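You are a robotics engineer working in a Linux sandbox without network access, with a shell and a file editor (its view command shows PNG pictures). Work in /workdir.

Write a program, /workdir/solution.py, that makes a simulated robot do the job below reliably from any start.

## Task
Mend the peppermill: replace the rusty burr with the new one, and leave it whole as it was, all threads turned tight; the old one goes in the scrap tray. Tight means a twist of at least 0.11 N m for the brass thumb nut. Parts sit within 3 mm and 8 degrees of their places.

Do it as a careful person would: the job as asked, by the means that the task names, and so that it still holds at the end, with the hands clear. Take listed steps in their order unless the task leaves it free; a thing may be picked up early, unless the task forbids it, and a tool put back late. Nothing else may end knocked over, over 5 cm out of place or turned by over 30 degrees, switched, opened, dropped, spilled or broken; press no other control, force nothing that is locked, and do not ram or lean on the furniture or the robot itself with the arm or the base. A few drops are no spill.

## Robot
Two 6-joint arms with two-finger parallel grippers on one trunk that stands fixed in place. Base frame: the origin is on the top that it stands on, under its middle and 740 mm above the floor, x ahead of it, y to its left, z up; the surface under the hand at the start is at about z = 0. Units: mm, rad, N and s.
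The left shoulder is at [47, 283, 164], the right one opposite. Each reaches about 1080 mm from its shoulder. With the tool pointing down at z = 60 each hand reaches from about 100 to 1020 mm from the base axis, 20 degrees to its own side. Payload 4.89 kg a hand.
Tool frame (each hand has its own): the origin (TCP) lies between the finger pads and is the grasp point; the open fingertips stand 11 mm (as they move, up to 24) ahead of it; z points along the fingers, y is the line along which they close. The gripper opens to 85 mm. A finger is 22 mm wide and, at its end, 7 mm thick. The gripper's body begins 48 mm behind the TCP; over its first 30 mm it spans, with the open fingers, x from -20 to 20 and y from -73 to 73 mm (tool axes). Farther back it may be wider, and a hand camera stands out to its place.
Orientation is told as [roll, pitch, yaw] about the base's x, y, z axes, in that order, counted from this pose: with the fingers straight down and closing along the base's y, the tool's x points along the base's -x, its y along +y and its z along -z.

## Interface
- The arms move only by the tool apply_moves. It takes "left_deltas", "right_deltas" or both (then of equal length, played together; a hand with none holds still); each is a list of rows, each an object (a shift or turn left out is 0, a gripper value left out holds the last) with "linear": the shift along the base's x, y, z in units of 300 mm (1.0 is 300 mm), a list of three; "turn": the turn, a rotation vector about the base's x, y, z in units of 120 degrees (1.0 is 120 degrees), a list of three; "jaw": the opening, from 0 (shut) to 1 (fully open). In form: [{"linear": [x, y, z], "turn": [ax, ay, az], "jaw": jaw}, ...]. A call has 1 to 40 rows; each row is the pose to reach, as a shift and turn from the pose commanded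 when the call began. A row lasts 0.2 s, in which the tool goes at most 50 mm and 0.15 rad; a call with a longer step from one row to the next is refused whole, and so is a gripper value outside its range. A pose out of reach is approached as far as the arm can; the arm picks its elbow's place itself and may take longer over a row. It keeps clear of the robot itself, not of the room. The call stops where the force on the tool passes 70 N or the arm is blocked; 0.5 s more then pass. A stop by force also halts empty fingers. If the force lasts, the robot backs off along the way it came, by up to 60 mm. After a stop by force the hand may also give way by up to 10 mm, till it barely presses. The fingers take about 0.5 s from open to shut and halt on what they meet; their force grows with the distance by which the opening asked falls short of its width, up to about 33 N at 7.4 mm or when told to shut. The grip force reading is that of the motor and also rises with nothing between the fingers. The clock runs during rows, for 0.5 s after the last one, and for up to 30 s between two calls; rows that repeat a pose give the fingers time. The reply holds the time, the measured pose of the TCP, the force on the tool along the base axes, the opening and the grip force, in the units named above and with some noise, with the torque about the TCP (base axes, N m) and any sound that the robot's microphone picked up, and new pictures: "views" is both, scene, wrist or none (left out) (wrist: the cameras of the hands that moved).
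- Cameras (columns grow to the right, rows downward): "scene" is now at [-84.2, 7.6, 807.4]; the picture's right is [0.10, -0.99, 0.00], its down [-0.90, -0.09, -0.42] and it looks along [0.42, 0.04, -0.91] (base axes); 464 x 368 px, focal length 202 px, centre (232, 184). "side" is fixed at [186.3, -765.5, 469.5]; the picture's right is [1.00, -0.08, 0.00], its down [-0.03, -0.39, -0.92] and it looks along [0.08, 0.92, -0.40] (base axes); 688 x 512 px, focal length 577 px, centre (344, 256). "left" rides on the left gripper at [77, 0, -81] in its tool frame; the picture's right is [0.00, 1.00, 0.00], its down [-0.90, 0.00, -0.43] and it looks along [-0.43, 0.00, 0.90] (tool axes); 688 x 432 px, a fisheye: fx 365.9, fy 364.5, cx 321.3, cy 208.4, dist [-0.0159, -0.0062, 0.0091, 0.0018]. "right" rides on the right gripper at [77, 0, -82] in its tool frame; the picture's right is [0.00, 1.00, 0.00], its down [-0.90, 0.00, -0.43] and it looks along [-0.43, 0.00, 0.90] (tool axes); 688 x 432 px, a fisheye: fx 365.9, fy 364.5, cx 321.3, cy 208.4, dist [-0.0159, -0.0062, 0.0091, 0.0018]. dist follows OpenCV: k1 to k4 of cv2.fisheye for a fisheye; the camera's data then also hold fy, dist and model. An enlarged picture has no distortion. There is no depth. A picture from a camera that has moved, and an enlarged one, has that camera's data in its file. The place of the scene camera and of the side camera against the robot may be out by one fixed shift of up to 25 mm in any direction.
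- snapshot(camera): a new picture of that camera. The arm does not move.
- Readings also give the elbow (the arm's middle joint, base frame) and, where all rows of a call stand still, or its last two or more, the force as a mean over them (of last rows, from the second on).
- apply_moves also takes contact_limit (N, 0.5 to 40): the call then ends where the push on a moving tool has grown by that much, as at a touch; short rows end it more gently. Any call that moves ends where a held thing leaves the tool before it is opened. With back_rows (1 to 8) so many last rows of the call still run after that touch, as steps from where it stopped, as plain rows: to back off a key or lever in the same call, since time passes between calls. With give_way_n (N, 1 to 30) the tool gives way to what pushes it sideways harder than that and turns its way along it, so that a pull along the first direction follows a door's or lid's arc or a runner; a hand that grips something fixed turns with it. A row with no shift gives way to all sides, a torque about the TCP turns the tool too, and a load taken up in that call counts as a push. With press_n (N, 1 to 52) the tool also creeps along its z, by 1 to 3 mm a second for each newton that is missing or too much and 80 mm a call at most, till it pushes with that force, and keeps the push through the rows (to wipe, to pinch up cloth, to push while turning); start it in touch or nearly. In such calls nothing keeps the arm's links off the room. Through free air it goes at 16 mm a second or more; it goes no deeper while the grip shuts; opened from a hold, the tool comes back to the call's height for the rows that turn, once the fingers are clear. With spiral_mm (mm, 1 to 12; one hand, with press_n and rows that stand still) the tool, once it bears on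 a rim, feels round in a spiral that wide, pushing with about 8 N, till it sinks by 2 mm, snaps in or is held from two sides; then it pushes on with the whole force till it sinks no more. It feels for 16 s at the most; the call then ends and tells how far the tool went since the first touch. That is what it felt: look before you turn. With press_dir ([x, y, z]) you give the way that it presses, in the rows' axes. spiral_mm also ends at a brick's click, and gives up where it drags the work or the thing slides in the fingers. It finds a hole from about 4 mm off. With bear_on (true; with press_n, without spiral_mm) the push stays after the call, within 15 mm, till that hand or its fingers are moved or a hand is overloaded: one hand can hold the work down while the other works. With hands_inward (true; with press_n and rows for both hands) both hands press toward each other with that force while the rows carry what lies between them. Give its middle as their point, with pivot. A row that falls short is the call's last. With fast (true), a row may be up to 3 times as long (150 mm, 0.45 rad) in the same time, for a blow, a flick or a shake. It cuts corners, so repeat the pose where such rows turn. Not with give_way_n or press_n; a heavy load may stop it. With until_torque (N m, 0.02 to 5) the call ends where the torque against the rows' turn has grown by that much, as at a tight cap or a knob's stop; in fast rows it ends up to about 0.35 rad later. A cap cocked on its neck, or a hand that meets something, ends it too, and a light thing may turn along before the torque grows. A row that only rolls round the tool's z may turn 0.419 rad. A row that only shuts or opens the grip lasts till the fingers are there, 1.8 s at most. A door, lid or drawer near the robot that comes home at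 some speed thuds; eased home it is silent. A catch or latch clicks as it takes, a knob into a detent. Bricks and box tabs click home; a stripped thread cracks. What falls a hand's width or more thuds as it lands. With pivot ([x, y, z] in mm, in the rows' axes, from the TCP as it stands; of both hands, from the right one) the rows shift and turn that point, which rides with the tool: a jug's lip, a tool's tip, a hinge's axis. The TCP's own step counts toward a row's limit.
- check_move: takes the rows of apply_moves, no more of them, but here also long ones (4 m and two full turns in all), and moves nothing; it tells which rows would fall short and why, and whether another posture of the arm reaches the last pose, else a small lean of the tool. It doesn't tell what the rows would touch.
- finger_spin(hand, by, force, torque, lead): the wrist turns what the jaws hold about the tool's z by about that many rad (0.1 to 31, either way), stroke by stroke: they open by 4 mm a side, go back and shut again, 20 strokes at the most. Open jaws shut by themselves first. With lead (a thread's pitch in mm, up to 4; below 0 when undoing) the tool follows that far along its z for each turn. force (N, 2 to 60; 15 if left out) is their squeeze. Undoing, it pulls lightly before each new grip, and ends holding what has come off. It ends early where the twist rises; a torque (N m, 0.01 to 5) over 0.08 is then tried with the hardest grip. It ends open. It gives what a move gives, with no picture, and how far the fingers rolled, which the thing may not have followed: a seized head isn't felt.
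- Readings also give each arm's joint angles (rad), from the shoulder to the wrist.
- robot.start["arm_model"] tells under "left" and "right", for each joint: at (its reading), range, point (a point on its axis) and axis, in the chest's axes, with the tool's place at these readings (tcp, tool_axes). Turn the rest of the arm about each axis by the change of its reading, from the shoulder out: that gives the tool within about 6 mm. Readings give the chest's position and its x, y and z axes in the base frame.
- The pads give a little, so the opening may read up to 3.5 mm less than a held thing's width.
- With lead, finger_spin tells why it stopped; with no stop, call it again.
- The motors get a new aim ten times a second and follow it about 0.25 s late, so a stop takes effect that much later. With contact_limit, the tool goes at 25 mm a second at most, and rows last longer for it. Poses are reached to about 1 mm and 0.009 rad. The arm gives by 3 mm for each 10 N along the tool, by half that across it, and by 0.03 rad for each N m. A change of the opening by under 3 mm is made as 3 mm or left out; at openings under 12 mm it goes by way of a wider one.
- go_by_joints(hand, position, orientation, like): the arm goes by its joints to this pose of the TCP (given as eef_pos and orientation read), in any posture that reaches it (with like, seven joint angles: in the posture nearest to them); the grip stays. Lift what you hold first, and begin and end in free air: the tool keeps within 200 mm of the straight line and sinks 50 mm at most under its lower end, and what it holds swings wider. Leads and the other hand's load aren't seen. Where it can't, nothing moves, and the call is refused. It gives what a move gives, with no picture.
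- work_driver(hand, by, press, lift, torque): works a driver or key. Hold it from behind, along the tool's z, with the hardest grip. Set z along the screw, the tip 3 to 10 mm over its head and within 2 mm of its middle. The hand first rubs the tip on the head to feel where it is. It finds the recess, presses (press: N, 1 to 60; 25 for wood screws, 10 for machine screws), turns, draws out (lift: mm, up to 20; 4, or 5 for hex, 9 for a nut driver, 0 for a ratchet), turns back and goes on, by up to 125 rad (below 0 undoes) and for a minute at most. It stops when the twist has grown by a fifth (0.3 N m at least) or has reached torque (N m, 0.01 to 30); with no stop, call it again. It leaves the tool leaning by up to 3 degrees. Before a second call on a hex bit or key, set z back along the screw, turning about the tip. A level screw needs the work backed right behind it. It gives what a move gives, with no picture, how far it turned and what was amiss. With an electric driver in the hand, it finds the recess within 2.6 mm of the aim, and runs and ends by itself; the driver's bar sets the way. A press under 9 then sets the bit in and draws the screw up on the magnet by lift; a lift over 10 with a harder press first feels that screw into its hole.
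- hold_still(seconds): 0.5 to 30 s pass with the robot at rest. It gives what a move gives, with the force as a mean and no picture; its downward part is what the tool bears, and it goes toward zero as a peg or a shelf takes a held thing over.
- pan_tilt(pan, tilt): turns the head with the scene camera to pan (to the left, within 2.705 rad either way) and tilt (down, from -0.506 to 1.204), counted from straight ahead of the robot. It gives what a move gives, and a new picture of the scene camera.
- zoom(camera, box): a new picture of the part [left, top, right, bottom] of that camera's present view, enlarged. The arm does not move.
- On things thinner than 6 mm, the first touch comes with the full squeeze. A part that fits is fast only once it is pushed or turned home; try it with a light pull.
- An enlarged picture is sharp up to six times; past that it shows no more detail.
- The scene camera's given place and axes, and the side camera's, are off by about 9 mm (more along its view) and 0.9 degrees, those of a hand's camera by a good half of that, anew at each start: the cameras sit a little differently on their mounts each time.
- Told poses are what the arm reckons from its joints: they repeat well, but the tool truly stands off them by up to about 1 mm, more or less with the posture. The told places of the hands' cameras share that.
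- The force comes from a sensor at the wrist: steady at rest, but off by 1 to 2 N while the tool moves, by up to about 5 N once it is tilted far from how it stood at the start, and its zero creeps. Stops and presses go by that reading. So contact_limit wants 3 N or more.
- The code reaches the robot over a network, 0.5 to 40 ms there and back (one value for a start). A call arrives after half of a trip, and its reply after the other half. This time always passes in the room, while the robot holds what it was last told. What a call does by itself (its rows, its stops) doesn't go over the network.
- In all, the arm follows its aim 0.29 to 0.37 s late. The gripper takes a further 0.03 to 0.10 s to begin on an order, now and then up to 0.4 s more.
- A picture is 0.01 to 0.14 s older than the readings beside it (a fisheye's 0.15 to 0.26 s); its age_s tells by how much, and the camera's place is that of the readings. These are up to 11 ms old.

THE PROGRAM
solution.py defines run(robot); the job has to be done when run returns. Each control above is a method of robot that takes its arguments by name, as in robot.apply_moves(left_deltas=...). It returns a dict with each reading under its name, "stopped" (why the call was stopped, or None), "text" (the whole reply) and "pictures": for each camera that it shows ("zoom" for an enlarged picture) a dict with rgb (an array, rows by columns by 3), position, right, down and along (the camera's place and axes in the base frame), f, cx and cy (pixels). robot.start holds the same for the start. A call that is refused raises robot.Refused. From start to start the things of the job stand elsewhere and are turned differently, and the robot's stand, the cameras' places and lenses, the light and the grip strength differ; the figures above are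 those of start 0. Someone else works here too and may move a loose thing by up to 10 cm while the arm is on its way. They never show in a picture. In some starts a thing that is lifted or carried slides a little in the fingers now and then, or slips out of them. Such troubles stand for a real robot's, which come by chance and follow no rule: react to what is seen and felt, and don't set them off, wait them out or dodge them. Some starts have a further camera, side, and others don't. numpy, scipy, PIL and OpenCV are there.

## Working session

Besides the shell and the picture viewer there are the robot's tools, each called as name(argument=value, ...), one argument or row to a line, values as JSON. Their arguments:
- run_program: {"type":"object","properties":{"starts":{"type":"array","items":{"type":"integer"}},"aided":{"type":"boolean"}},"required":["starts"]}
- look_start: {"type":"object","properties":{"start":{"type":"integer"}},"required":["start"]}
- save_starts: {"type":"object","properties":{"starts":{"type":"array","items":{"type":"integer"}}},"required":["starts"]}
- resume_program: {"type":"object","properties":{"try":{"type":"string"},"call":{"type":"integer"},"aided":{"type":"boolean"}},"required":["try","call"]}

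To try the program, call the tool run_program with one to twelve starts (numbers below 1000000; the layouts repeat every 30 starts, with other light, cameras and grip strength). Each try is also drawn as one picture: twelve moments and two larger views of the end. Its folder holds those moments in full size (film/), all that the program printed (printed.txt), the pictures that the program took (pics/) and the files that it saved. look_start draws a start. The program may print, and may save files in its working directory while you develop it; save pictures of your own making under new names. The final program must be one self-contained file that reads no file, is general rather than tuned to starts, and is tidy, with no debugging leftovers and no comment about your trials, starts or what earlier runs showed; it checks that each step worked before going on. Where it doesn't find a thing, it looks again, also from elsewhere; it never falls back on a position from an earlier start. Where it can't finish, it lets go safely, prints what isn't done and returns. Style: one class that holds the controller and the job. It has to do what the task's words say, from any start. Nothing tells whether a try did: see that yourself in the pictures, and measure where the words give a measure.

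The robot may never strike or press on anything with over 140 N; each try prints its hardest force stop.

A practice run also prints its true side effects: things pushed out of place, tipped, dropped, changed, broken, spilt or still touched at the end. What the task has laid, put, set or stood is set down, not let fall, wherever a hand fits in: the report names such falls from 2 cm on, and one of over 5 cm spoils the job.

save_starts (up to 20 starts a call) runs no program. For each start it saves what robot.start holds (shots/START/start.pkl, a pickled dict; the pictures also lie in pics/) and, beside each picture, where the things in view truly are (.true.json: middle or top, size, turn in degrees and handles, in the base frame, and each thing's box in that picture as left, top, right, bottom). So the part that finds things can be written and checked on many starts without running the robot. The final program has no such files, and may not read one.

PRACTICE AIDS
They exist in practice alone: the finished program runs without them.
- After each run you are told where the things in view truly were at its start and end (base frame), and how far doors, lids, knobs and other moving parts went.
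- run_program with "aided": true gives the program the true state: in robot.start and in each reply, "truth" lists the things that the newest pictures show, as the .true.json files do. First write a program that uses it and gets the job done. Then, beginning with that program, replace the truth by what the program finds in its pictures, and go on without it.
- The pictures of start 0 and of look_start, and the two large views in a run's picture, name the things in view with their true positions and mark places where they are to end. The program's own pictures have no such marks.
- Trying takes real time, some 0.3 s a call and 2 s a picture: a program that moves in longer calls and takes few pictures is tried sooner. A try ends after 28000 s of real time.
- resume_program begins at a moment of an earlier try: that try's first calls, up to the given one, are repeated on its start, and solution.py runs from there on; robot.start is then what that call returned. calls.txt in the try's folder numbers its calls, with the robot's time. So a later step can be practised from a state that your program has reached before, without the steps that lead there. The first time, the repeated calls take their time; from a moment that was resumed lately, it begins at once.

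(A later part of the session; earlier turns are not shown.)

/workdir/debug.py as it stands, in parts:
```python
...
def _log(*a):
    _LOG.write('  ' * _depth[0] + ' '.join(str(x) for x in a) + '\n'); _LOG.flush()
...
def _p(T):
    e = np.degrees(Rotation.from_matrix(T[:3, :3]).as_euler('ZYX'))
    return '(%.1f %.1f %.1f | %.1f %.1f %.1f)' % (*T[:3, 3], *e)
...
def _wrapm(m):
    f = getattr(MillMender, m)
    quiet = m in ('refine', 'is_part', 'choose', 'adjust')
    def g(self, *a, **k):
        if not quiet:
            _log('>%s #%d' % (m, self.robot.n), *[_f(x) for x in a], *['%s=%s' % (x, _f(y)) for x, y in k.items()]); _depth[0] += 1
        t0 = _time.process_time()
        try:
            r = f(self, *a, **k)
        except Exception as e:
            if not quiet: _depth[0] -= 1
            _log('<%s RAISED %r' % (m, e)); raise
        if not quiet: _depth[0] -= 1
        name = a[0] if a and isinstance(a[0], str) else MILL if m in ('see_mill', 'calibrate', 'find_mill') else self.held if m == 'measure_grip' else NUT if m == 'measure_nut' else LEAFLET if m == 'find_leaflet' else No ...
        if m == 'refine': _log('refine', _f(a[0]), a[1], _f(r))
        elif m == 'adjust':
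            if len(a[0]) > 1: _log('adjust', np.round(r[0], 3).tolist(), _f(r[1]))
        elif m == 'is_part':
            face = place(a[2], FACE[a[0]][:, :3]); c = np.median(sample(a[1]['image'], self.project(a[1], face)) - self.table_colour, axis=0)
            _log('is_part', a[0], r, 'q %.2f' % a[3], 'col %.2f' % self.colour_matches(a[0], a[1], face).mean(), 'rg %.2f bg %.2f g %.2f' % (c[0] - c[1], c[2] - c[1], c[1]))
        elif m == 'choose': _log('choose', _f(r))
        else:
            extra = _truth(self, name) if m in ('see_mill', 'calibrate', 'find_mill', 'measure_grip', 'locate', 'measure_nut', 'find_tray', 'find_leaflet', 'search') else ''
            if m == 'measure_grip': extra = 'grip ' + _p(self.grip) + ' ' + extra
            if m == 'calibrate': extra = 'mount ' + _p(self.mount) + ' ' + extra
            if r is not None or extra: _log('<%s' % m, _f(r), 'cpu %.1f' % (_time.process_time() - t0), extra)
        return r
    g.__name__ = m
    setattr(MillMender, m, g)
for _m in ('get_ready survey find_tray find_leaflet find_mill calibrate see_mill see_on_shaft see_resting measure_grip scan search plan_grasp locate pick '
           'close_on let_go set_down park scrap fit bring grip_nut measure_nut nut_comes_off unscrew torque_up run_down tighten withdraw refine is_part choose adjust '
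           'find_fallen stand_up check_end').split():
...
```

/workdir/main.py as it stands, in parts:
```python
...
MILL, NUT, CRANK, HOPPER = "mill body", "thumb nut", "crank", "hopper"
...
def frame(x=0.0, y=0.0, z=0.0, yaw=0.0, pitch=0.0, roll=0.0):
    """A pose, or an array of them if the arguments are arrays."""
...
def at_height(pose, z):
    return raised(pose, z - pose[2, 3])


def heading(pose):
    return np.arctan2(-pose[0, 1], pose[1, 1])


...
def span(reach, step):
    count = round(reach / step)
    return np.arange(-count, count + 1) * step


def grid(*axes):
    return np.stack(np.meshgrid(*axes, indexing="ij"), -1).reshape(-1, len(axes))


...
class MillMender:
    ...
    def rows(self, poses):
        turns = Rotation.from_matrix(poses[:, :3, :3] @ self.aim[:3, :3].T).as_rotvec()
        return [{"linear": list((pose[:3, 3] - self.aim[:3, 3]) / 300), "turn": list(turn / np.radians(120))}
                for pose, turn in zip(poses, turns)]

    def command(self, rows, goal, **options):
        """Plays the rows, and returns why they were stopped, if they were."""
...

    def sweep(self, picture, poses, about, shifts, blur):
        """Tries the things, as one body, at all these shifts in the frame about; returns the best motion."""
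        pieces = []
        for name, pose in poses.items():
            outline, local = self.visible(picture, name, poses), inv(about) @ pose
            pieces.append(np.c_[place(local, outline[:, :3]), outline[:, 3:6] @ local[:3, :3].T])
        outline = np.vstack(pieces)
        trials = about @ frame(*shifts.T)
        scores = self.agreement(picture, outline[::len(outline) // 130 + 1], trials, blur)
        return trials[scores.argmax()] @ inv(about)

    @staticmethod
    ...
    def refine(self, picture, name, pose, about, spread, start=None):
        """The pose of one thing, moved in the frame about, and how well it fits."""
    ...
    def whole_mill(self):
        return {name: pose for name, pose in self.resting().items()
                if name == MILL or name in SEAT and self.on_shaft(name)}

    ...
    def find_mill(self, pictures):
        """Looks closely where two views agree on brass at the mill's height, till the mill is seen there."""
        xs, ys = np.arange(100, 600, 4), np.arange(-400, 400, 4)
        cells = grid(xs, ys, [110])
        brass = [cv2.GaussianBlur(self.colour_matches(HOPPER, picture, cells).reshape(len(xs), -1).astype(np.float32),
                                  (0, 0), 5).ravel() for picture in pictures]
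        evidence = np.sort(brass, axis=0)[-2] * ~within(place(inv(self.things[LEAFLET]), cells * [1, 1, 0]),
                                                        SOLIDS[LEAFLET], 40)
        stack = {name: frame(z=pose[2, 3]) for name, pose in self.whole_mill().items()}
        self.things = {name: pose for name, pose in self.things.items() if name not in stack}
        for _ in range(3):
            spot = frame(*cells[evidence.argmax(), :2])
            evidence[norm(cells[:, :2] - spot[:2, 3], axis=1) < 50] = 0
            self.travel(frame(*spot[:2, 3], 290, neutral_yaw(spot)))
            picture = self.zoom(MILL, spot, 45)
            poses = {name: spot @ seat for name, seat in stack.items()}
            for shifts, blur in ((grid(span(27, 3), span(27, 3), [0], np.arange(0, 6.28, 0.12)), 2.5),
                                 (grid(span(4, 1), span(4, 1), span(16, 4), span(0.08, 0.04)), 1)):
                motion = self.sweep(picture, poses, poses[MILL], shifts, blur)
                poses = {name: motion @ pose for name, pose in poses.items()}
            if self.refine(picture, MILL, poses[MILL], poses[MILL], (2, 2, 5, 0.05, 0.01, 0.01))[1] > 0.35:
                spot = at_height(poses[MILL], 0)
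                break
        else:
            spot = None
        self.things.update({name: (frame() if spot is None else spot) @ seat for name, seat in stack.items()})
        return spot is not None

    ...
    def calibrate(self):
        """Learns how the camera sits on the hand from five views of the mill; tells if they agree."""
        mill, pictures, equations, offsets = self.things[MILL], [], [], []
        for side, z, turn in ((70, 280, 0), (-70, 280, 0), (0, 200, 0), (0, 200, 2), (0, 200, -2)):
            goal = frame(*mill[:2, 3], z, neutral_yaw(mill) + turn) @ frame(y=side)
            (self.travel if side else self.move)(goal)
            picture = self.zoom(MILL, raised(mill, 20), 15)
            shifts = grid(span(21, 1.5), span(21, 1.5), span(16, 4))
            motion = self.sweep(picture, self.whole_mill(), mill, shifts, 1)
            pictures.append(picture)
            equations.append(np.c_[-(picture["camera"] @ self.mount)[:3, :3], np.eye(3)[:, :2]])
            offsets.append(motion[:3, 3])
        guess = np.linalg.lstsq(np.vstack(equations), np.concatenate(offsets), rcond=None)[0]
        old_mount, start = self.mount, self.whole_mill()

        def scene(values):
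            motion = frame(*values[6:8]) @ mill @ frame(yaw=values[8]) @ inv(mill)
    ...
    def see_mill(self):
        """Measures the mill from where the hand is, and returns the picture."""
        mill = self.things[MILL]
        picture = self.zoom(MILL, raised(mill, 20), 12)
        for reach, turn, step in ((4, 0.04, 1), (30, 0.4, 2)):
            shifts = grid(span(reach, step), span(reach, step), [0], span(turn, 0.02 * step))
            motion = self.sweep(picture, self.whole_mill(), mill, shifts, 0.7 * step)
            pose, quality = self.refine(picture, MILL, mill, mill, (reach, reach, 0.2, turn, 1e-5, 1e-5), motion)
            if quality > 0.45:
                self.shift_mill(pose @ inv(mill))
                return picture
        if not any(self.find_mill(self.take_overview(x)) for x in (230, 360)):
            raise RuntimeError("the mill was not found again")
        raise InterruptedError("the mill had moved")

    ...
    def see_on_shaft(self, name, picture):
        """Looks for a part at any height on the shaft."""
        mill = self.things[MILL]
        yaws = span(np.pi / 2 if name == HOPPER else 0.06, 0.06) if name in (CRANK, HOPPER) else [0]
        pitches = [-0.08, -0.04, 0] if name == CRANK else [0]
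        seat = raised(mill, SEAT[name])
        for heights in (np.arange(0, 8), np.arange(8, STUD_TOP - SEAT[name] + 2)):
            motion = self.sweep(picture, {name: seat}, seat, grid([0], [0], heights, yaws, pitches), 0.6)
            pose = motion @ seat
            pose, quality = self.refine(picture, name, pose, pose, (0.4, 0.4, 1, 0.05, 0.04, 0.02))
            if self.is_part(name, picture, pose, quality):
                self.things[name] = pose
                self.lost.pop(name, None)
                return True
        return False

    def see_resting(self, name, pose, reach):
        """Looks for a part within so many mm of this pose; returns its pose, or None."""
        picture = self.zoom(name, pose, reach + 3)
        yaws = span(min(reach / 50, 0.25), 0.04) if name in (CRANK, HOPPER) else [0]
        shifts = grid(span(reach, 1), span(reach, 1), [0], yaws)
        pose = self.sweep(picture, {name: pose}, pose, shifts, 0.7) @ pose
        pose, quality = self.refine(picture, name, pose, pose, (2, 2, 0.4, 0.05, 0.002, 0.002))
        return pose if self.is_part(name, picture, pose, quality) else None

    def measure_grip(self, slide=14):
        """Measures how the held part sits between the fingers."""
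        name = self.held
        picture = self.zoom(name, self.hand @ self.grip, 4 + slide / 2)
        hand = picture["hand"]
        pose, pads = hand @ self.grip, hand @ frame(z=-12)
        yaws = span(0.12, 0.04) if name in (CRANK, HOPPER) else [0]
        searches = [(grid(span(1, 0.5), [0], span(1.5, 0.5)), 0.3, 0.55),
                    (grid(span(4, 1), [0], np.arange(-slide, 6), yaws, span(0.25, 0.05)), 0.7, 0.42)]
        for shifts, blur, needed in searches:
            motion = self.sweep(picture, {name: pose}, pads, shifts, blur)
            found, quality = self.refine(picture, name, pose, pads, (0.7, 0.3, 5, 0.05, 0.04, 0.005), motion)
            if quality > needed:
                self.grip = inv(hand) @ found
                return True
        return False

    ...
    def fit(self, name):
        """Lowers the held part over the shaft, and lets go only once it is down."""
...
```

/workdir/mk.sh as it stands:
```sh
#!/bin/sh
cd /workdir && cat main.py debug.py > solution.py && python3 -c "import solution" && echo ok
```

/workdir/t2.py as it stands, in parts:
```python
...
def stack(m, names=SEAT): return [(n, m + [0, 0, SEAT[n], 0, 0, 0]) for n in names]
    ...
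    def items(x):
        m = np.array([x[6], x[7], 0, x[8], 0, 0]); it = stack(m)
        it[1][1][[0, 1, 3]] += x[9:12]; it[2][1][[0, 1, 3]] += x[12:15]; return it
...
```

View /workdir/v/a.png

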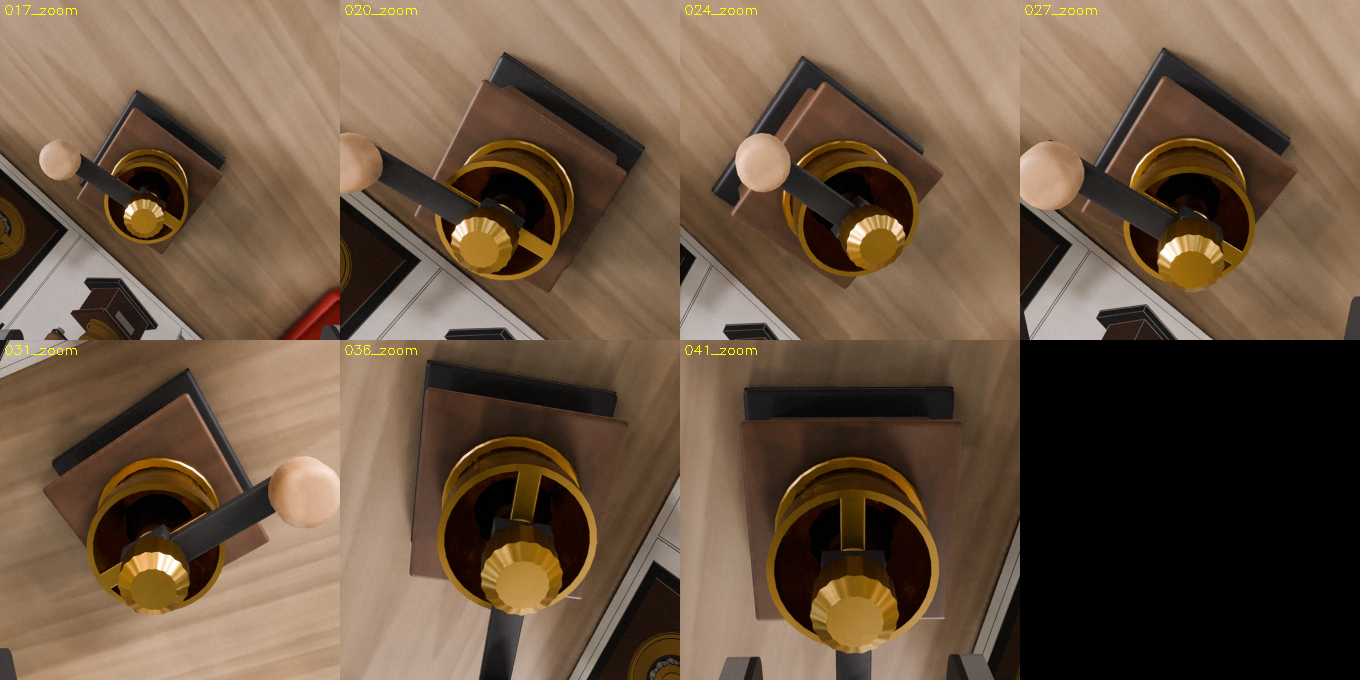

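```bash
cd /workdir && python3 - <<'EOF'
s = open('main.py').read()
def rep(a, b, n=1):
    global s
    assert s.count(a) == n, (s.count(a), a)
    s = s.replace(a, b)
rep("""        turns = Rotation.from_matrix(poses[:, :3, :3] @ self.aim[:3, :3].T).as_rotvec()
""", """        turns = Rotation.from_matrix(poses[:, :3, :3] @ self.aim[:3, :3].T).as_rotvec()
        for before, turn in zip(turns, turns[1:]):
            if norm(turn - before) > np.pi:
                turn -= 2 * np.pi * turn / norm(turn)
""")
rep('''    def sweep(self, picture, poses, about, shifts, blur):
        """Tries the things, as one body, at all these shifts in the frame about; returns the best motion."""
''', '''    def sweep(self, picture, poses, about, shifts, blur):
        """Tries the things, as one body, at these shifts in the frame about; gives the best motion and its score."""
''')
rep("        return trials[scores.argmax()] @ inv(about)\n", "        return trials[scores.argmax()] @ inv(about), scores.max()\n")
rep("""            poses = {name: spot @ seat for name, seat in stack.items()}
            for shifts, blur in ((grid(span(27, 3), span(27, 3), [0], np.arange(0, 6.28, 0.12)), 2.5),
                                 (grid(span(4, 1), span(4, 1), span(16, 4), span(0.08, 0.04)), 1)):
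                motion = self.sweep(picture, poses, poses[MILL], shifts, blur)
                poses = {name: motion @ pose for name, pose in poses.items()}
            if self.refine(picture, MILL, poses[MILL], poses[MILL], (2, 2, 5, 0.05, 0.01, 0.01))[1] > 0.35:
                spot = at_height(poses[MILL], 0)
                break
""", """            coarse = grid(span(27, 3), span(27, 3), [0], span(0.3, 0.1))
            fine = grid(span(4, 1), span(4, 1), span(16, 4), span(0.08, 0.04))
            fits = []
            for pose in spot @ frame(yaw=np.arange(12) * np.pi / 6):
                for shifts, blur in ((coarse, 2.5), (fine, 1)):
                    poses = {name: pose @ seat for name, seat in stack.items()}
                    motion, score = self.sweep(picture, poses, pose, shifts, blur)
                    pose = motion @ pose
                fits.append((score, pose))
            score, pose = max(fits, key=lambda fit: fit[0])
            if score > 0.2:
                spot = at_height(pose, 0)
                break
""")
rep("motion = self.sweep(picture, self.whole_mill(), mill, shifts, 1)", "motion, _ = self.sweep(picture, self.whole_mill(), mill, shifts, 1)")
rep("motion = self.sweep(picture, self.whole_mill(), mill, shifts, 0.7 * step)", "motion, _ = self.sweep(picture, self.whole_mill(), mill, shifts, 0.7 * step)")
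rep("motion = self.sweep(picture, {name: seat}", "motion, _ = self.sweep(picture, {name: seat}")
rep("pose = self.sweep(picture, {name: pose}, pose, shifts, 0.7) @ pose", "pose = self.sweep(picture, {name: pose}, pose, shifts, 0.7)[0] @ pose")
rep("motion = self.sweep(picture, {name: pose}, pads", "motion, _ = self.sweep(picture, {name: pose}, pads")
open('main.py', 'w').write(s)
s = open('debug.py').read()
rep("quiet = m in ('refine', 'is_part', 'choose', 'adjust')", "quiet = m in ('refine', 'is_part', 'choose', 'adjust', 'sweep')")
rep("is_part choose adjust '", "is_part choose adjust sweep '")
rep("        elif m == 'choose':", "        elif m == 'sweep': _log('sweep', list(a[1])[0], len(a[3]), _p(inv(a[2]) @ r[0] @ a[2]), 'yaw %.0f' % np.degrees(heading(r[0] @ a[2])), '%.2f' % r[1])\n        elif m == 'choose':")
open('debug.py', 'w').write(s)
EOF
./mk.sh
```

```text
ok
```

run_program(
  starts=[0,1,2],
  aided=true,
)

```text
start 0: the program ran to its end; ended at 603 s after 433 calls; force stops 0; side effects: none; picture: runs/020_start0/film.png
truly, at the start (base frame, mm): peppermill body middle [276.0, 10.0, 69.0], turned -76.0 degrees; new burr middle [212.0, -262.0, 19.0], turned -77.0 degrees; brass hopper middle [276.0, 10.0, 89.0], turned -76.0 degrees; mill crank middle [283.0, -19.0, 130.0], turned -76.0 degrees; brass thumb nut middle [276.0, 10.0, 137.0], turned -76.0 degrees; rusty burr middle [276.0, 10.0, 79.0], turned -76.0 degrees; mill scrap top [253.0, 302.0, 4.0], turned -76.0 degrees; peppermill leaflet middle [461.0, 65.0, 133.0], turned -88.0 degrees
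truly, at the end (base frame, mm): peppermill body middle [275.0, 10.0, 69.0], turned -76.0 degrees; new burr middle [276.0, 10.0, 79.0], turned -12.0 degrees; brass hopper middle [276.0, 9.0, 89.0], turned -77.0 degrees; mill crank middle [283.0, -19.0, 130.0], turned -76.0 degrees; brass thumb nut middle [275.0, 10.0, 136.0], turned -47.0 degrees; rusty burr middle [254.0, 301.0, 18.0], turned -77.0 degrees; mill scrap top [253.0, 302.0, 4.0], turned -76.0 degrees; peppermill leaflet middle [461.0, 65.0, 133.0], turned -88.0 degrees; blue spares tray middle [212.0, -262.0, 6.0], turned -77.0 degrees; scrap tray middle [253.0, 302.0, 11.0], turned -76.0 degrees
The mill is mended.

start 1: the program ran to its end; ended at 265 s after 190 calls; force stops 0; side effects: none; picture: runs/020_start1/film.png
truly, at the start (base frame, mm): peppermill body middle [424.0, 99.0, 69.0], turned -37.0 degrees; new burr middle [320.0, -334.0, 19.0], turned -105.0 degrees; brass hopper middle [424.0, 99.0, 89.0], turned -37.0 degrees; mill crank middle [448.0, 81.0, 130.0], turned -37.0 degrees; brass thumb nut middle [424.0, 99.0, 137.0], turned -37.0 degrees; rusty burr middle [424.0, 99.0, 79.0], turned -37.0 degrees; mill scrap top [483.0, 291.0, 4.0], turned -70.0 degrees; scrap tray middle [483.0, 291.0, 11.0], turned -70.0 degrees; peppermill leaflet middle [619.0, -12.0, 133.0], turned -89.0 degrees
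truly, at the end (base frame, mm): peppermill body middle [424.0, 99.0, 69.0], turned -37.0 degrees; new burr middle [320.0, -334.0, 19.0], turned -105.0 degrees; brass hopper middle [250.0, 30.0, 24.0], turned -37.0 degrees; mill crank middle [350.0, -41.0, 15.0], turned -37.0 degrees; brass thumb nut middle [289.0, 180.0, 10.0], turned 24.0 degrees; rusty burr middle [329.0, 271.0, 14.0], turned -37.0 degrees; mill scrap top [483.0, 291.0, 4.0], turned -70.0 degrees; scrap tray middle [483.0, 291.0, 11.0], turned -70.0 degrees
the arm fell short; trying again
the arm fell short; trying again
the arm fell short; trying again
the arm fell short; trying again
the arm fell short; trying again
the arm fell short; trying again
the arm fell short; trying again
the arm fell short; trying again
the arm fell short; trying again
the arm fell short; trying again
Stopped: the rusty burr could not be brought to its place. Not done: scrap the rusty burr, fit the new burr, fit the hopper, fit the crank, fit the thumb nut, tighten the thumb nut.

start 2: the program ran to its end; ended at 518 s after 384 calls; force stops 0; side effects: none; picture: runs/020_start2/film.png
truly, at the start (base frame, mm): peppermill body middle [302.0, -63.0, 69.0], turned -67.0 degrees; new burr middle [186.0, -277.0, 19.0], turned -96.0 degrees; brass hopper middle [302.0, -63.0, 89.0], turned -67.0 degrees; mill crank middle [314.0, -91.0, 130.0], turned -67.0 degrees; brass thumb nut middle [302.0, -63.0, 137.0], turned -67.0 degrees; rusty burr middle [302.0, -63.0, 79.0], turned -67.0 degrees; mill scrap top [284.0, 282.0, 4.0], turned -98.0 degrees; peppermill leaflet middle [480.0, 50.0, 133.0], turned -90.0 degrees
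truly, at the end (base frame, mm): peppermill body middle [302.0, -63.0, 69.0], turned -66.0 degrees; new burr middle [302.0, -63.0, 79.0], turned -22.0 degrees; brass hopper middle [302.0, -62.0, 89.0], turned -66.0 degrees; mill crank middle [314.0, -91.0, 130.0], turned -67.0 degrees; brass thumb nut middle [302.0, -63.0, 136.0], turned -8.0 degrees; rusty burr middle [285.0, 282.0, 18.0], turned -77.0 degrees; mill scrap top [284.0, 282.0, 4.0], turned -98.0 degrees; peppermill leaflet middle [480.0, 50.0, 133.0], turned -90.0 degrees; blue spares tray middle [186.0, -277.0, 6.0], turned -96.0 degrees
The mill is mended.
```

```bash
cd /workdir && grep -v "^ *>\(see_on\|see_mill\|see_rest\|close_on\|let_go\|plan_gr\)\|<see_on\|<see_rest\|<grip_nut\|choose\|^ *>locate\|<see_mill" runs/020_start0/log.txt | sed 's/^ *//; s/cpu [0-9.]* //; s/TRUTH#[0-9]* [a-z ]*/T/' | awk 'NR<42 || NR>82' | cut -c1-210 | head -150
```

```text
>get_ready #0
>survey #2
>find_leaflet #11 [pic#5, pic#8, pic#11]
<find_leaflet None T[461.0, 65.0] yaw -88.0 tilt 0 z [0.0, 265.0] | est (355.9 58.2 0.0 | 2.3 0.0 0.0) err [-105.1, -6.8]
>find_tray #11 spares tray [pic#5, pic#8, pic#11]
<find_tray True T[212.0, -262.0] yaw -77.0 tilt 0 z [0.0, 12.0] | est (200.1 -268.4 0.0 | 103.0 0.0 0.0) err [-11.9, -6.4]
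>find_tray #11 scrap tray [pic#5, pic#8, pic#11]
<find_tray True T[253.0, 302.0] yaw -76.0 tilt 0 z [0.0, 22.0] | est (241.3 296.8 0.0 | 104.9 0.0 0.0) err [-11.7, -5.2]
>find_mill #11 [pic#5, pic#8, pic#11]
sweep mill body 2527 (6.0 -18.0 0.0 | 17.2 0.0 0.0) yaw 17 0.24
sweep mill body 3645 (2.0 1.0 0.0 | -4.6 0.0 0.0) yaw 13 0.43
sweep mill body 2527 (-3.0 -18.0 0.0 | -11.5 0.0 0.0) yaw 19 0.28
sweep mill body 3645 (1.0 -0.0 0.0 | -4.6 0.0 0.0) yaw 14 0.44
sweep mill body 2527 (-12.0 -15.0 0.0 | 11.5 0.0 0.0) yaw 71 0.22
sweep mill body 3645 (1.0 0.0 0.0 | 0.0 0.0 0.0) yaw 71 0.32
sweep mill body 2527 (-18.0 -6.0 0.0 | 17.2 0.0 0.0) yaw 107 0.34
sweep mill body 3645 (1.0 -2.0 0.0 | -2.3 0.0 0.0) yaw 105 0.60
sweep mill body 2527 (-18.0 3.0 0.0 | -11.5 0.0 0.0) yaw 109 0.35
sweep mill body 3645 (0.0 -1.0 0.0 | -4.6 0.0 0.0) yaw 104 0.59
sweep mill body 2527 (-15.0 12.0 0.0 | -17.2 0.0 0.0) yaw 133 0.21
sweep mill body 3645 (1.0 -0.0 4.0 | 4.6 0.0 0.0) yaw 137 0.30
sweep mill body 2527 (-6.0 18.0 0.0 | 11.5 0.0 0.0) yaw -169 0.23
sweep mill body 3645 (-2.0 -1.0 0.0 | 2.3 0.0 0.0) yaw -166 0.41
sweep mill body 2527 (3.0 18.0 0.0 | -11.5 0.0 0.0) yaw -161 0.26
sweep mill body 3645 (-1.0 -0.0 0.0 | -2.3 0.0 0.0) yaw -164 0.37
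sweep mill body 2527 (12.0 15.0 0.0 | 11.5 0.0 0.0) yaw -109 0.22
sweep mill body 3645 (-1.0 0.0 0.0 | -2.3 0.0 0.0) yaw -111 0.33
sweep mill body 2527 (18.0 9.0 0.0 | 17.2 0.0 0.0) yaw -73 0.29
sweep mill body 3645 (-2.0 -1.0 0.0 | -2.3 0.0 0.0) yaw -75 0.45
sweep mill body 2527 (18.0 -3.0 0.0 | -17.2 0.0 0.0) yaw -77 0.31
sweep mill body 3645 (0.0 1.0 0.0 | 2.3 0.0 0.0) yaw -75 0.44
sweep mill body 2527 (15.0 -12.0 0.0 | -17.2 0.0 0.0) yaw -47 0.21
sweep mill body 3645 (0.0 1.0 0.0 | -2.3 0.0 0.0) yaw -49 0.30
<find_mill True T[276.0, 10.0] yaw -76.0 tilt 0 z [0.0, 137.0] | est (271.6 3.5 0.0 | 104.9 0.0 0.0) err [-4.4, -6.5]
>calibrate #14
sweep mill body 7569 (0.0 -0.0 0.0 | 0.0 0.0 0.0) yaw 105 0.48
sweep mill body 7569 (-0.0 1.5 0.0 | 0.0 0.0 0.0) yaw 105 0.46
sweep mill body 7569 (1.5 -0.0 0.0 | 0.0 0.0 0.0) yaw 105 0.46
sweep mill body 7569 (1.5 -12.0 0.0 | 0.0 0.0 0.0) yaw 105 0.43
sweep mill body 7569 (13.5 -4.5 0.0 | 0.0 0.0 0.0) yaw 105 0.43
adjust [-1.708, 5.101, 3.713, 0.012, 0.01, -0.009, 4.162, 6.741, -0.018, -0.073, 0.021, -0.001, 0.037, -0.001, 0.001] 0.746
>set_down #84 [(140.0 -90.0 0.0 | 103.9 0.0 0.0), (140.0 -90.0 0.0 | 58.1 0.0 0.0), (140.0 -90.0 0.0 | 149.7 0.0 0.0), (150.0 -130.0 0.0 | 103.9 0.0 0.0), ..]
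>measure_grip #86
sweep thumb nut 35 (-0.0 0.0 -0.0 | 0.0 0.0 -0.0) yaw 104 0.35
refine pic#88 thumb nut [(139.7 -90.7 50.3 | 104.0 0.4 0.1), 0.927]
<measure_grip True grip (-0.2 0.1 -26.2 | 0.0 0.5 -0.0) T[140.0, -90.0] yaw -59.0 tilt 0 z [50.0, 69.0] | est (139.7 -90.7 50.3 | 104.0 0.4 0.1) err [-0.3, -0.7]
.90 t158 {'contact_limit': 3} [139.8, -90.3, 26.6] [0.002, -0.009, 1.815] F [-0.3, 0.0, 0.5] Mz 0.0 gap 24.3  
.91 t159  [139.8, -90.3, 26.6] [0.002, -0.009, 1.815] F [-0.4, -0.7, 0.0] Mz -0.01 gap 41.6  
sweep thumb nut 169 (0.0 0.0 0.0 | -0.0 0.0 0.0) yaw 104 0.15
refine pic#94 thumb nut [(139.4 -90.0 0.1 | 104.0 0.0 0.0), 0.947]
is_part thumb nut True q 0.95 col 1.00 rg 0.11 bg -0.96 g -0.42
<locate (139.4 -90.0 0.1 | 104.0 0.0 0.0) T[140.0, -90.0] yaw -59.0 tilt 0 z [0.0, 19.0] | est (139.4 -90.0 0.1 | 104.0 0.0 0.0) err [-0.6, 0.0]
>bring #94 crank park is_parked
>pick #94 crank
<plan_grasp (0.0 0.0 27.0 | 0.0 0.0 0.0) 
.96 t163  [139.8, -90.6, 57.4] [0.002, -0.009, 1.815] F [-0.1, 0.4, 0.0] Mz -0.02 gap 37.6  
sweep mill body 405 (0.0 0.0 -0.0 | -0.0 0.0 -0.0) yaw 104 0.47
refine pic#99 mill body [(275.7 10.0 -0.0 | 104.0 0.0 0.0), 0.712]
sweep crank 72 (0.0 0.0 1.0 | 0.0 -4.6 -0.0) yaw 104 0.43
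refine pic#99 crank [(275.7 10.1 116.1 | 103.9 -4.3 0.0), 0.980]
is_part crank True q 0.98 col 1.00 rg -0.15 bg 0.19 g -0.87
<locate (275.7 10.1 116.1 | 103.9 0.0 0.0) T[283.0, -20.0] yaw -76.0 tilt 5 z [109.0, 146.0] | est (275.7 10.1 116.1 | 103.9 -4.3 0.0) err [-0.1, 1.1]
.101 t171 {'contact_limit': 5} [276.1, 10.6, 143.2] [-0.002, -0.004, 1.815] F [-0.5, 0.3, 0.4] Mz -0.02 gap 37.6  
.107 t178  [276.0, 10.7, 143.3] [-0.002, -0.004, 1.815] F [-0.2, 0.0, 0.3] Mz 0.0 gap 19.6  
>park #108 crank
>set_down #108 [(242.7 189.1 0.0 | 104.0 0.0 0.0), (265.8 185.5 0.0 | 58.2 0.0 0.0), (224.1 175.1 0.0 | 149.9 0.0 0.0), (222.7 179.1 0.0 | 104.0 0.0 0.0), ..]
>measure_grip #110
sweep crank 35 (0.5 0.0 -1.0 | -0.0 0.0 -0.0) yaw 104 0.77
refine pic#112 crank [(243.3 189.8 49.1 | 103.8 -0.3 -0.1), 0.968]
<measure_grip True grip (0.1 -0.1 -28.4 | -0.1 -4.3 0.1) T[251.0, 160.0] yaw -76.0 tilt 0 z [49.0, 79.0] | est (243.3 189.8 49.1 | 103.8 -0.3 -0.1) err [-0.5, 0.7]
.114 t187 {'contact_limit': 3} [243.0, 191.4, 28.0] [-0.002, 0.077, 1.814] F [-1.0, 0.3, -0.1] Mz 0.0 gap 19.6  
.115 t188  [243.0, 191.4, 27.9] [-0.002, 0.077, 1.814] F [-1.2, 0.2, 0.2] Mz 0.0 gap 37.2  
sweep crank 1183 (0.0 0.0 0.0 | 0.0 0.0 0.0) yaw 104 0.42
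refine pic#118 crank [(243.4 189.5 -0.2 | 103.8 0.0 0.0), 0.927]
is_part crank True q 0.93 col 1.00 rg -0.16 bg 0.20 g -1.14
<locate (243.4 189.5 -0.2 | 103.8 0.0 0.0) T[251.0, 160.0] yaw -76.0 tilt 0 z [0.0, 30.0] | est (243.4 189.5 -0.2 | 103.8 0.0 0.0) err [-0.4, 0.3]
>bring #118 hopper park is_parked
>pick #118 hopper
<plan_grasp (0.0 0.0 41.8 | -0.0 0.0 0.0) 
.120 t192  [242.4, 191.1, 69.6] [-0.002, 0.077, 1.814] F [-0.5, 0.3, -1.5] Mz -0.01 gap 85.1  
sweep mill body 405 (0.0 0.0 0.0 | 0.0 0.0 -0.0) yaw 104 0.56
refine pic#123 mill body [(275.7 10.3 -0.0 | 104.0 0.0 0.0), 0.716]
sweep hopper 424 (0.0 0.0 -0.0 | -0.0 0.0 -0.0) yaw 104 0.61
refine pic#123 hopper [(275.8 10.2 64.9 | 104.1 -0.1 0.1), 0.936]
is_part hopper True q 0.94 col 1.00 rg 0.13 bg -1.05 g -0.39
<locate (275.8 10.2 64.9 | 104.1 0.0 0.0) T[276.0, 10.0] yaw -76.0 tilt 0 z [65.0, 113.0] | est (275.8 10.2 64.9 | 104.1 -0.1 0.1) err [-0.2, 0.2]
.125 t201 {'contact_limit': 5} [275.0, 10.0, 106.7] [-0.004, 0.001, 1.815] F [-0.2, 0.2, 0.2] Mz 0.0 gap 85.1  
.131 t208  [275.1, 10.2, 106.9] [-0.004, 0.001, 1.815] F [-0.6, 0.1, -0.4] Mz -0.01 gap 58.0  
>park #132 hopper
>set_down #132 [(160.0 140.0 0.0 | 104.0 0.0 0.0), (160.0 140.0 0.0 | 58.2 0.0 0.0), (160.0 140.0 0.0 | 149.9 0.0 0.0), (140.0 130.0 0.0 | 104.0 0.0 0.0), ..]
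>measure_grip #134
sweep hopper 35 (-0.5 -0.0 0.0 | 0.0 0.0 -0.0) yaw 104 0.59
refine pic#136 hopper [(158.7 139.7 49.6 | 104.0 -0.1 0.1), 0.895]
<measure_grip True grip (-0.4 0.2 -42.1 | -0.0 -0.1 0.3) T[159.0, 140.0] yaw -76.0 tilt 0 z [50.0, 98.0] | est (158.7 139.7 49.6 | 104.0 -0.1 0.1) err [-0.3, -0.3]
.138 t218 {'contact_limit': 3} [158.8, 140.2, 41.9] [-0.004, 0.001, 1.815] F [-0.2, 0.1, -2.1] Mz -0.02 gap 58.0  
.139 t219  [158.8, 140.2, 41.9] [-0.004, 0.001, 1.815] F [-0.1, 0.4, 0.1] Mz -0.03 gap 85.1  
sweep hopper 1183 (0.0 0.0 0.0 | 0.0 0.0 0.0) yaw 104 0.41
refine pic#142 hopper [(158.9 140.0 -0.2 | 104.1 -0.0 0.0), 0.953]
is_part hopper True q 0.95 col 1.00 rg 0.10 bg -0.99 g -0.50
<locate (158.9 140.0 -0.2 | 104.1 0.0 0.0) T[159.0, 140.0] yaw -76.0 tilt 0 z [0.0, 48.0] | est (158.9 140.0 -0.2 | 104.1 -0.0 0.0) err [-0.1, 0.0]
>bring #142 rusty burr scrap is_scrapped
>pick #142 rusty burr
<plan_grasp (-0.0 -0.0 30.3 | -0.0 0.0 0.0) 
.144 t223  [158.7, 140.2, 101.7] [-0.004, 0.001, 1.815] F [-0.8, -0.4, -0.6] Mz -0.02 gap 48.5  
sweep mill body 405 (0.0 0.0 0.0 | -0.0 0.0 -0.0) yaw 104 0.53
refine pic#147 mill body [(275.8 10.1 0.0 | 104.0 0.0 0.0), 0.737]
sweep rusty burr 8 (0.0 0.0 1.0 | 0.0 0.0 -0.0) yaw 104 0.41
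refine pic#147 rusty burr [(275.8 10.2 66.2 | 104.0 -0.3 -0.3), 0.737]
is_part rusty burr True q 0.74 col 0.67 rg 0.23 bg -0.12 g -0.61
<locate (275.8 10.2 66.2 | 104.0 0.0 0.0) T[276.0, 10.0] yaw -76.0 tilt 0 z [65.0, 92.0] | est (275.8 10.2 66.2 | 104.0 -0.3 -0.3) err [-0.2, 0.2]
.149 t232 {'contact_limit': 5} [276.3, 10.3, 96.7] [-0.004, 0.001, 1.815] F [-0.8, -0.2, 0.0] Mz 0.0 gap 48.5  
.154 t238  [275.7, 10.3, 96.4] [-0.004, 0.001, 1.815] F [-0.1, -0.2, -0.3] Mz -0.01 gap 31.9  
>scrap #155 rusty burr
>find_tray #158 scrap tray [pic#158]
<find_tray True T[253.0, 302.0] yaw -76.0 tilt 0 z [0.0, 22.0] | est (253.5 300.9 0.0 | 104.0 0.0 0.0) err [0.5, -1.1]
>set_down #158 [(253.5 300.9 4.0 | 103.1 0.0 0.0), (253.5 300.9 4.0 | 134.6 0.0 0.0), (253.5 300.9 4.0 | 60.2 0.0 0.0), (253.5 300.9 4.0 | 171.9 0.0 0.0), ..]
>measure_grip #160
sweep rusty burr 35 (-0.5 0.0 0.0 | 0.0 0.0 -0.0) yaw 103 0.40
refine pic#162 rusty burr [(254.3 300.3 53.4 | 103.1 0.3 -0.1), 0.866]
<measure_grip True grip (-0.4 -0.1 -30.6 | 0.0 0.2 -0.0) T[254.0, 301.0] yaw -77.0 tilt 0 z [53.0, 80.0] | est (254.3 300.3 53.4 | 103.1 0.3 -0.1) err [0.3, -0.7]
.164 t251 {'contact_limit': 3} [254.2, 301.2, 35.4] [-0.004, -0.003, 1.799] F [-0.1, 0.8, 0.4] Mz -0.01 gap 31.9  
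.165 t252  [254.2, 301.2, 35.4] [-0.004, -0.003, 1.799] F [-0.2, 0.4, 0.6] Mz 0.0 gap 48.1  
sweep rusty burr 169 (1.0 0.0 0.0 | 0.0 0.0 0.0) yaw 103 0.20
refine pic#168 rusty burr [(254.0 301.6 4.0 | 103.1 -0.0 0.0), 0.877]
is_part rusty burr True q 0.88 col 1.00 rg 0.32 bg -0.19 g -0.67
<locate (254.0 301.6 4.0 | 103.1 0.0 0.0) T[254.0, 301.0] yaw -77.0 tilt 0 z [4.0, 31.0] | est (254.0 301.6 4.0 | 103.1 -0.0 0.0) err [-0.0, 0.6]
>bring #168 new burr fit is_fitted
>pick #168 new burr
.169 check 8 right hand would fall short: row 8 (row 8: the arm would meet the robot's body; short by 26.0 mm and 0.0 rad; no clear posture reaches the last pose from here; it does with the tool turned by [-0.2
.170 check 7 right hand would fall short: row 7 (row 7: the arm would meet the robot's body; short by 26.0 mm and 0.0 rad; no clear posture reaches the last pose from here; it does with the tool turned by [-0.0
.171 check 9 right hand would fall short: row 8, 9 (row 8: the arm would meet the robot's body; short by 29.0 mm and 0.0 rad; no clear posture reaches the last pose from here; it does with the tool turned by [-
.172 check 6 right hand would fall short: row 6 (row 6: the arm would meet the robot's body; short by 26.0 mm and 0.0 rad; no clear posture reaches the last pose from here; it does with the tool turned by [0.03
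.173 check 10 right hand would fall short: row 10 (row 10: the arm would meet the robot's body; short by 44.0 mm and 0.0 rad; no clear posture reaches the last pose from here; it does with the tool turned by [-
.174 check 6 right hand would fall short: row 6 (row 6: the arm would meet the robot's body; short by 26.0 mm and 0.0 rad; no clear posture reaches the last pose from here; it does with the tool turned by [-0.0
.175 check 11 right hand would fall short: row 11 (row 11: the arm would meet the robot's body; short by 28.0 mm and 0.0 rad; no clear posture reaches the last pose from here; it does with the tool turned by [-
.176 check 7 right hand would fall short: row 7 (row 7: the arm would meet the robot's body; short by 26.0 mm and 0.0 rad; no clear posture reaches the last pose from here; it does with the tool turned by [-0.0
.177 check 12 right hand would fall short: row 12 (row 12: the arm would meet the robot's body; short by 28.0 mm and 0.0 rad; no clear posture reaches the last pose from here; it does with the tool turned by [-
.178 check 13 right hand would fall short: row 13 (row 13: the arm would meet the robot's body; short by 28.0 mm and 0.0 rad; no clear posture reaches the last pose from here; it does with the tool turned by [0
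.179 check 14 right hand would fall short: row 14 (row 14: the arm would meet the robot's body; short by 28.0 mm and 0.0 rad; no clear posture reaches the last pose from here; it does with the tool turned by [-
<plan_grasp (1.6 -3.3 30.5 | -63.9 11.5 0.0) 
.181 t256  [254.3, 301.2, 74.4] [-0.004, -0.003, 1.799] F [-0.2, -0.2, -0.3] Mz -0.02 gap 48.5  
sweep new burr 625 (1.0 -2.0 0.0 | 0.0 0.0 0.0) yaw 103 0.29
refine pic#185 new burr [(211.7 -262.5 5.0 | 102.8 -0.0 -0.0), 0.886]
is_part new burr True q 0.89 col 1.00 rg -0.15 bg 0.15 g 0.03
<locate (211.7 -262.5 5.0 | 102.8 0.0 0.0) T[212.0, -262.0] yaw -77.0 tilt 0 z [5.0, 32.0] | est (211.7 -262.5 5.0 | 102.8 -0.0 -0.0) err [-0.3, -0.5]
.187 t266 {'contact_limit': 5} [214.0, -260.3, 35.5] [0.0, 0.201, 0.684] F [-1.0, -0.1, -1.0] Mz 0.03 gap 48.1  
sweep new burr 49 (-0.0 -0.0 0.0 | 0.0 0.0 -0.0) yaw 103 0.22
refine pic#192 new burr [(211.8 -262.1 5.1 | 102.8 -0.0 -0.0), 0.904]
is_part new burr True q 0.90 col 1.00 rg -0.12 bg 0.11 g -0.13
<locate (211.8 -262.1 5.1 | 102.8 0.0 0.0) T[212.0, -262.0] yaw -77.0 tilt 0 z [5.0, 32.0] | est (211.8 -262.1 5.1 | 102.8 -0.0 -0.0) err [-0.2, -0.1]
```

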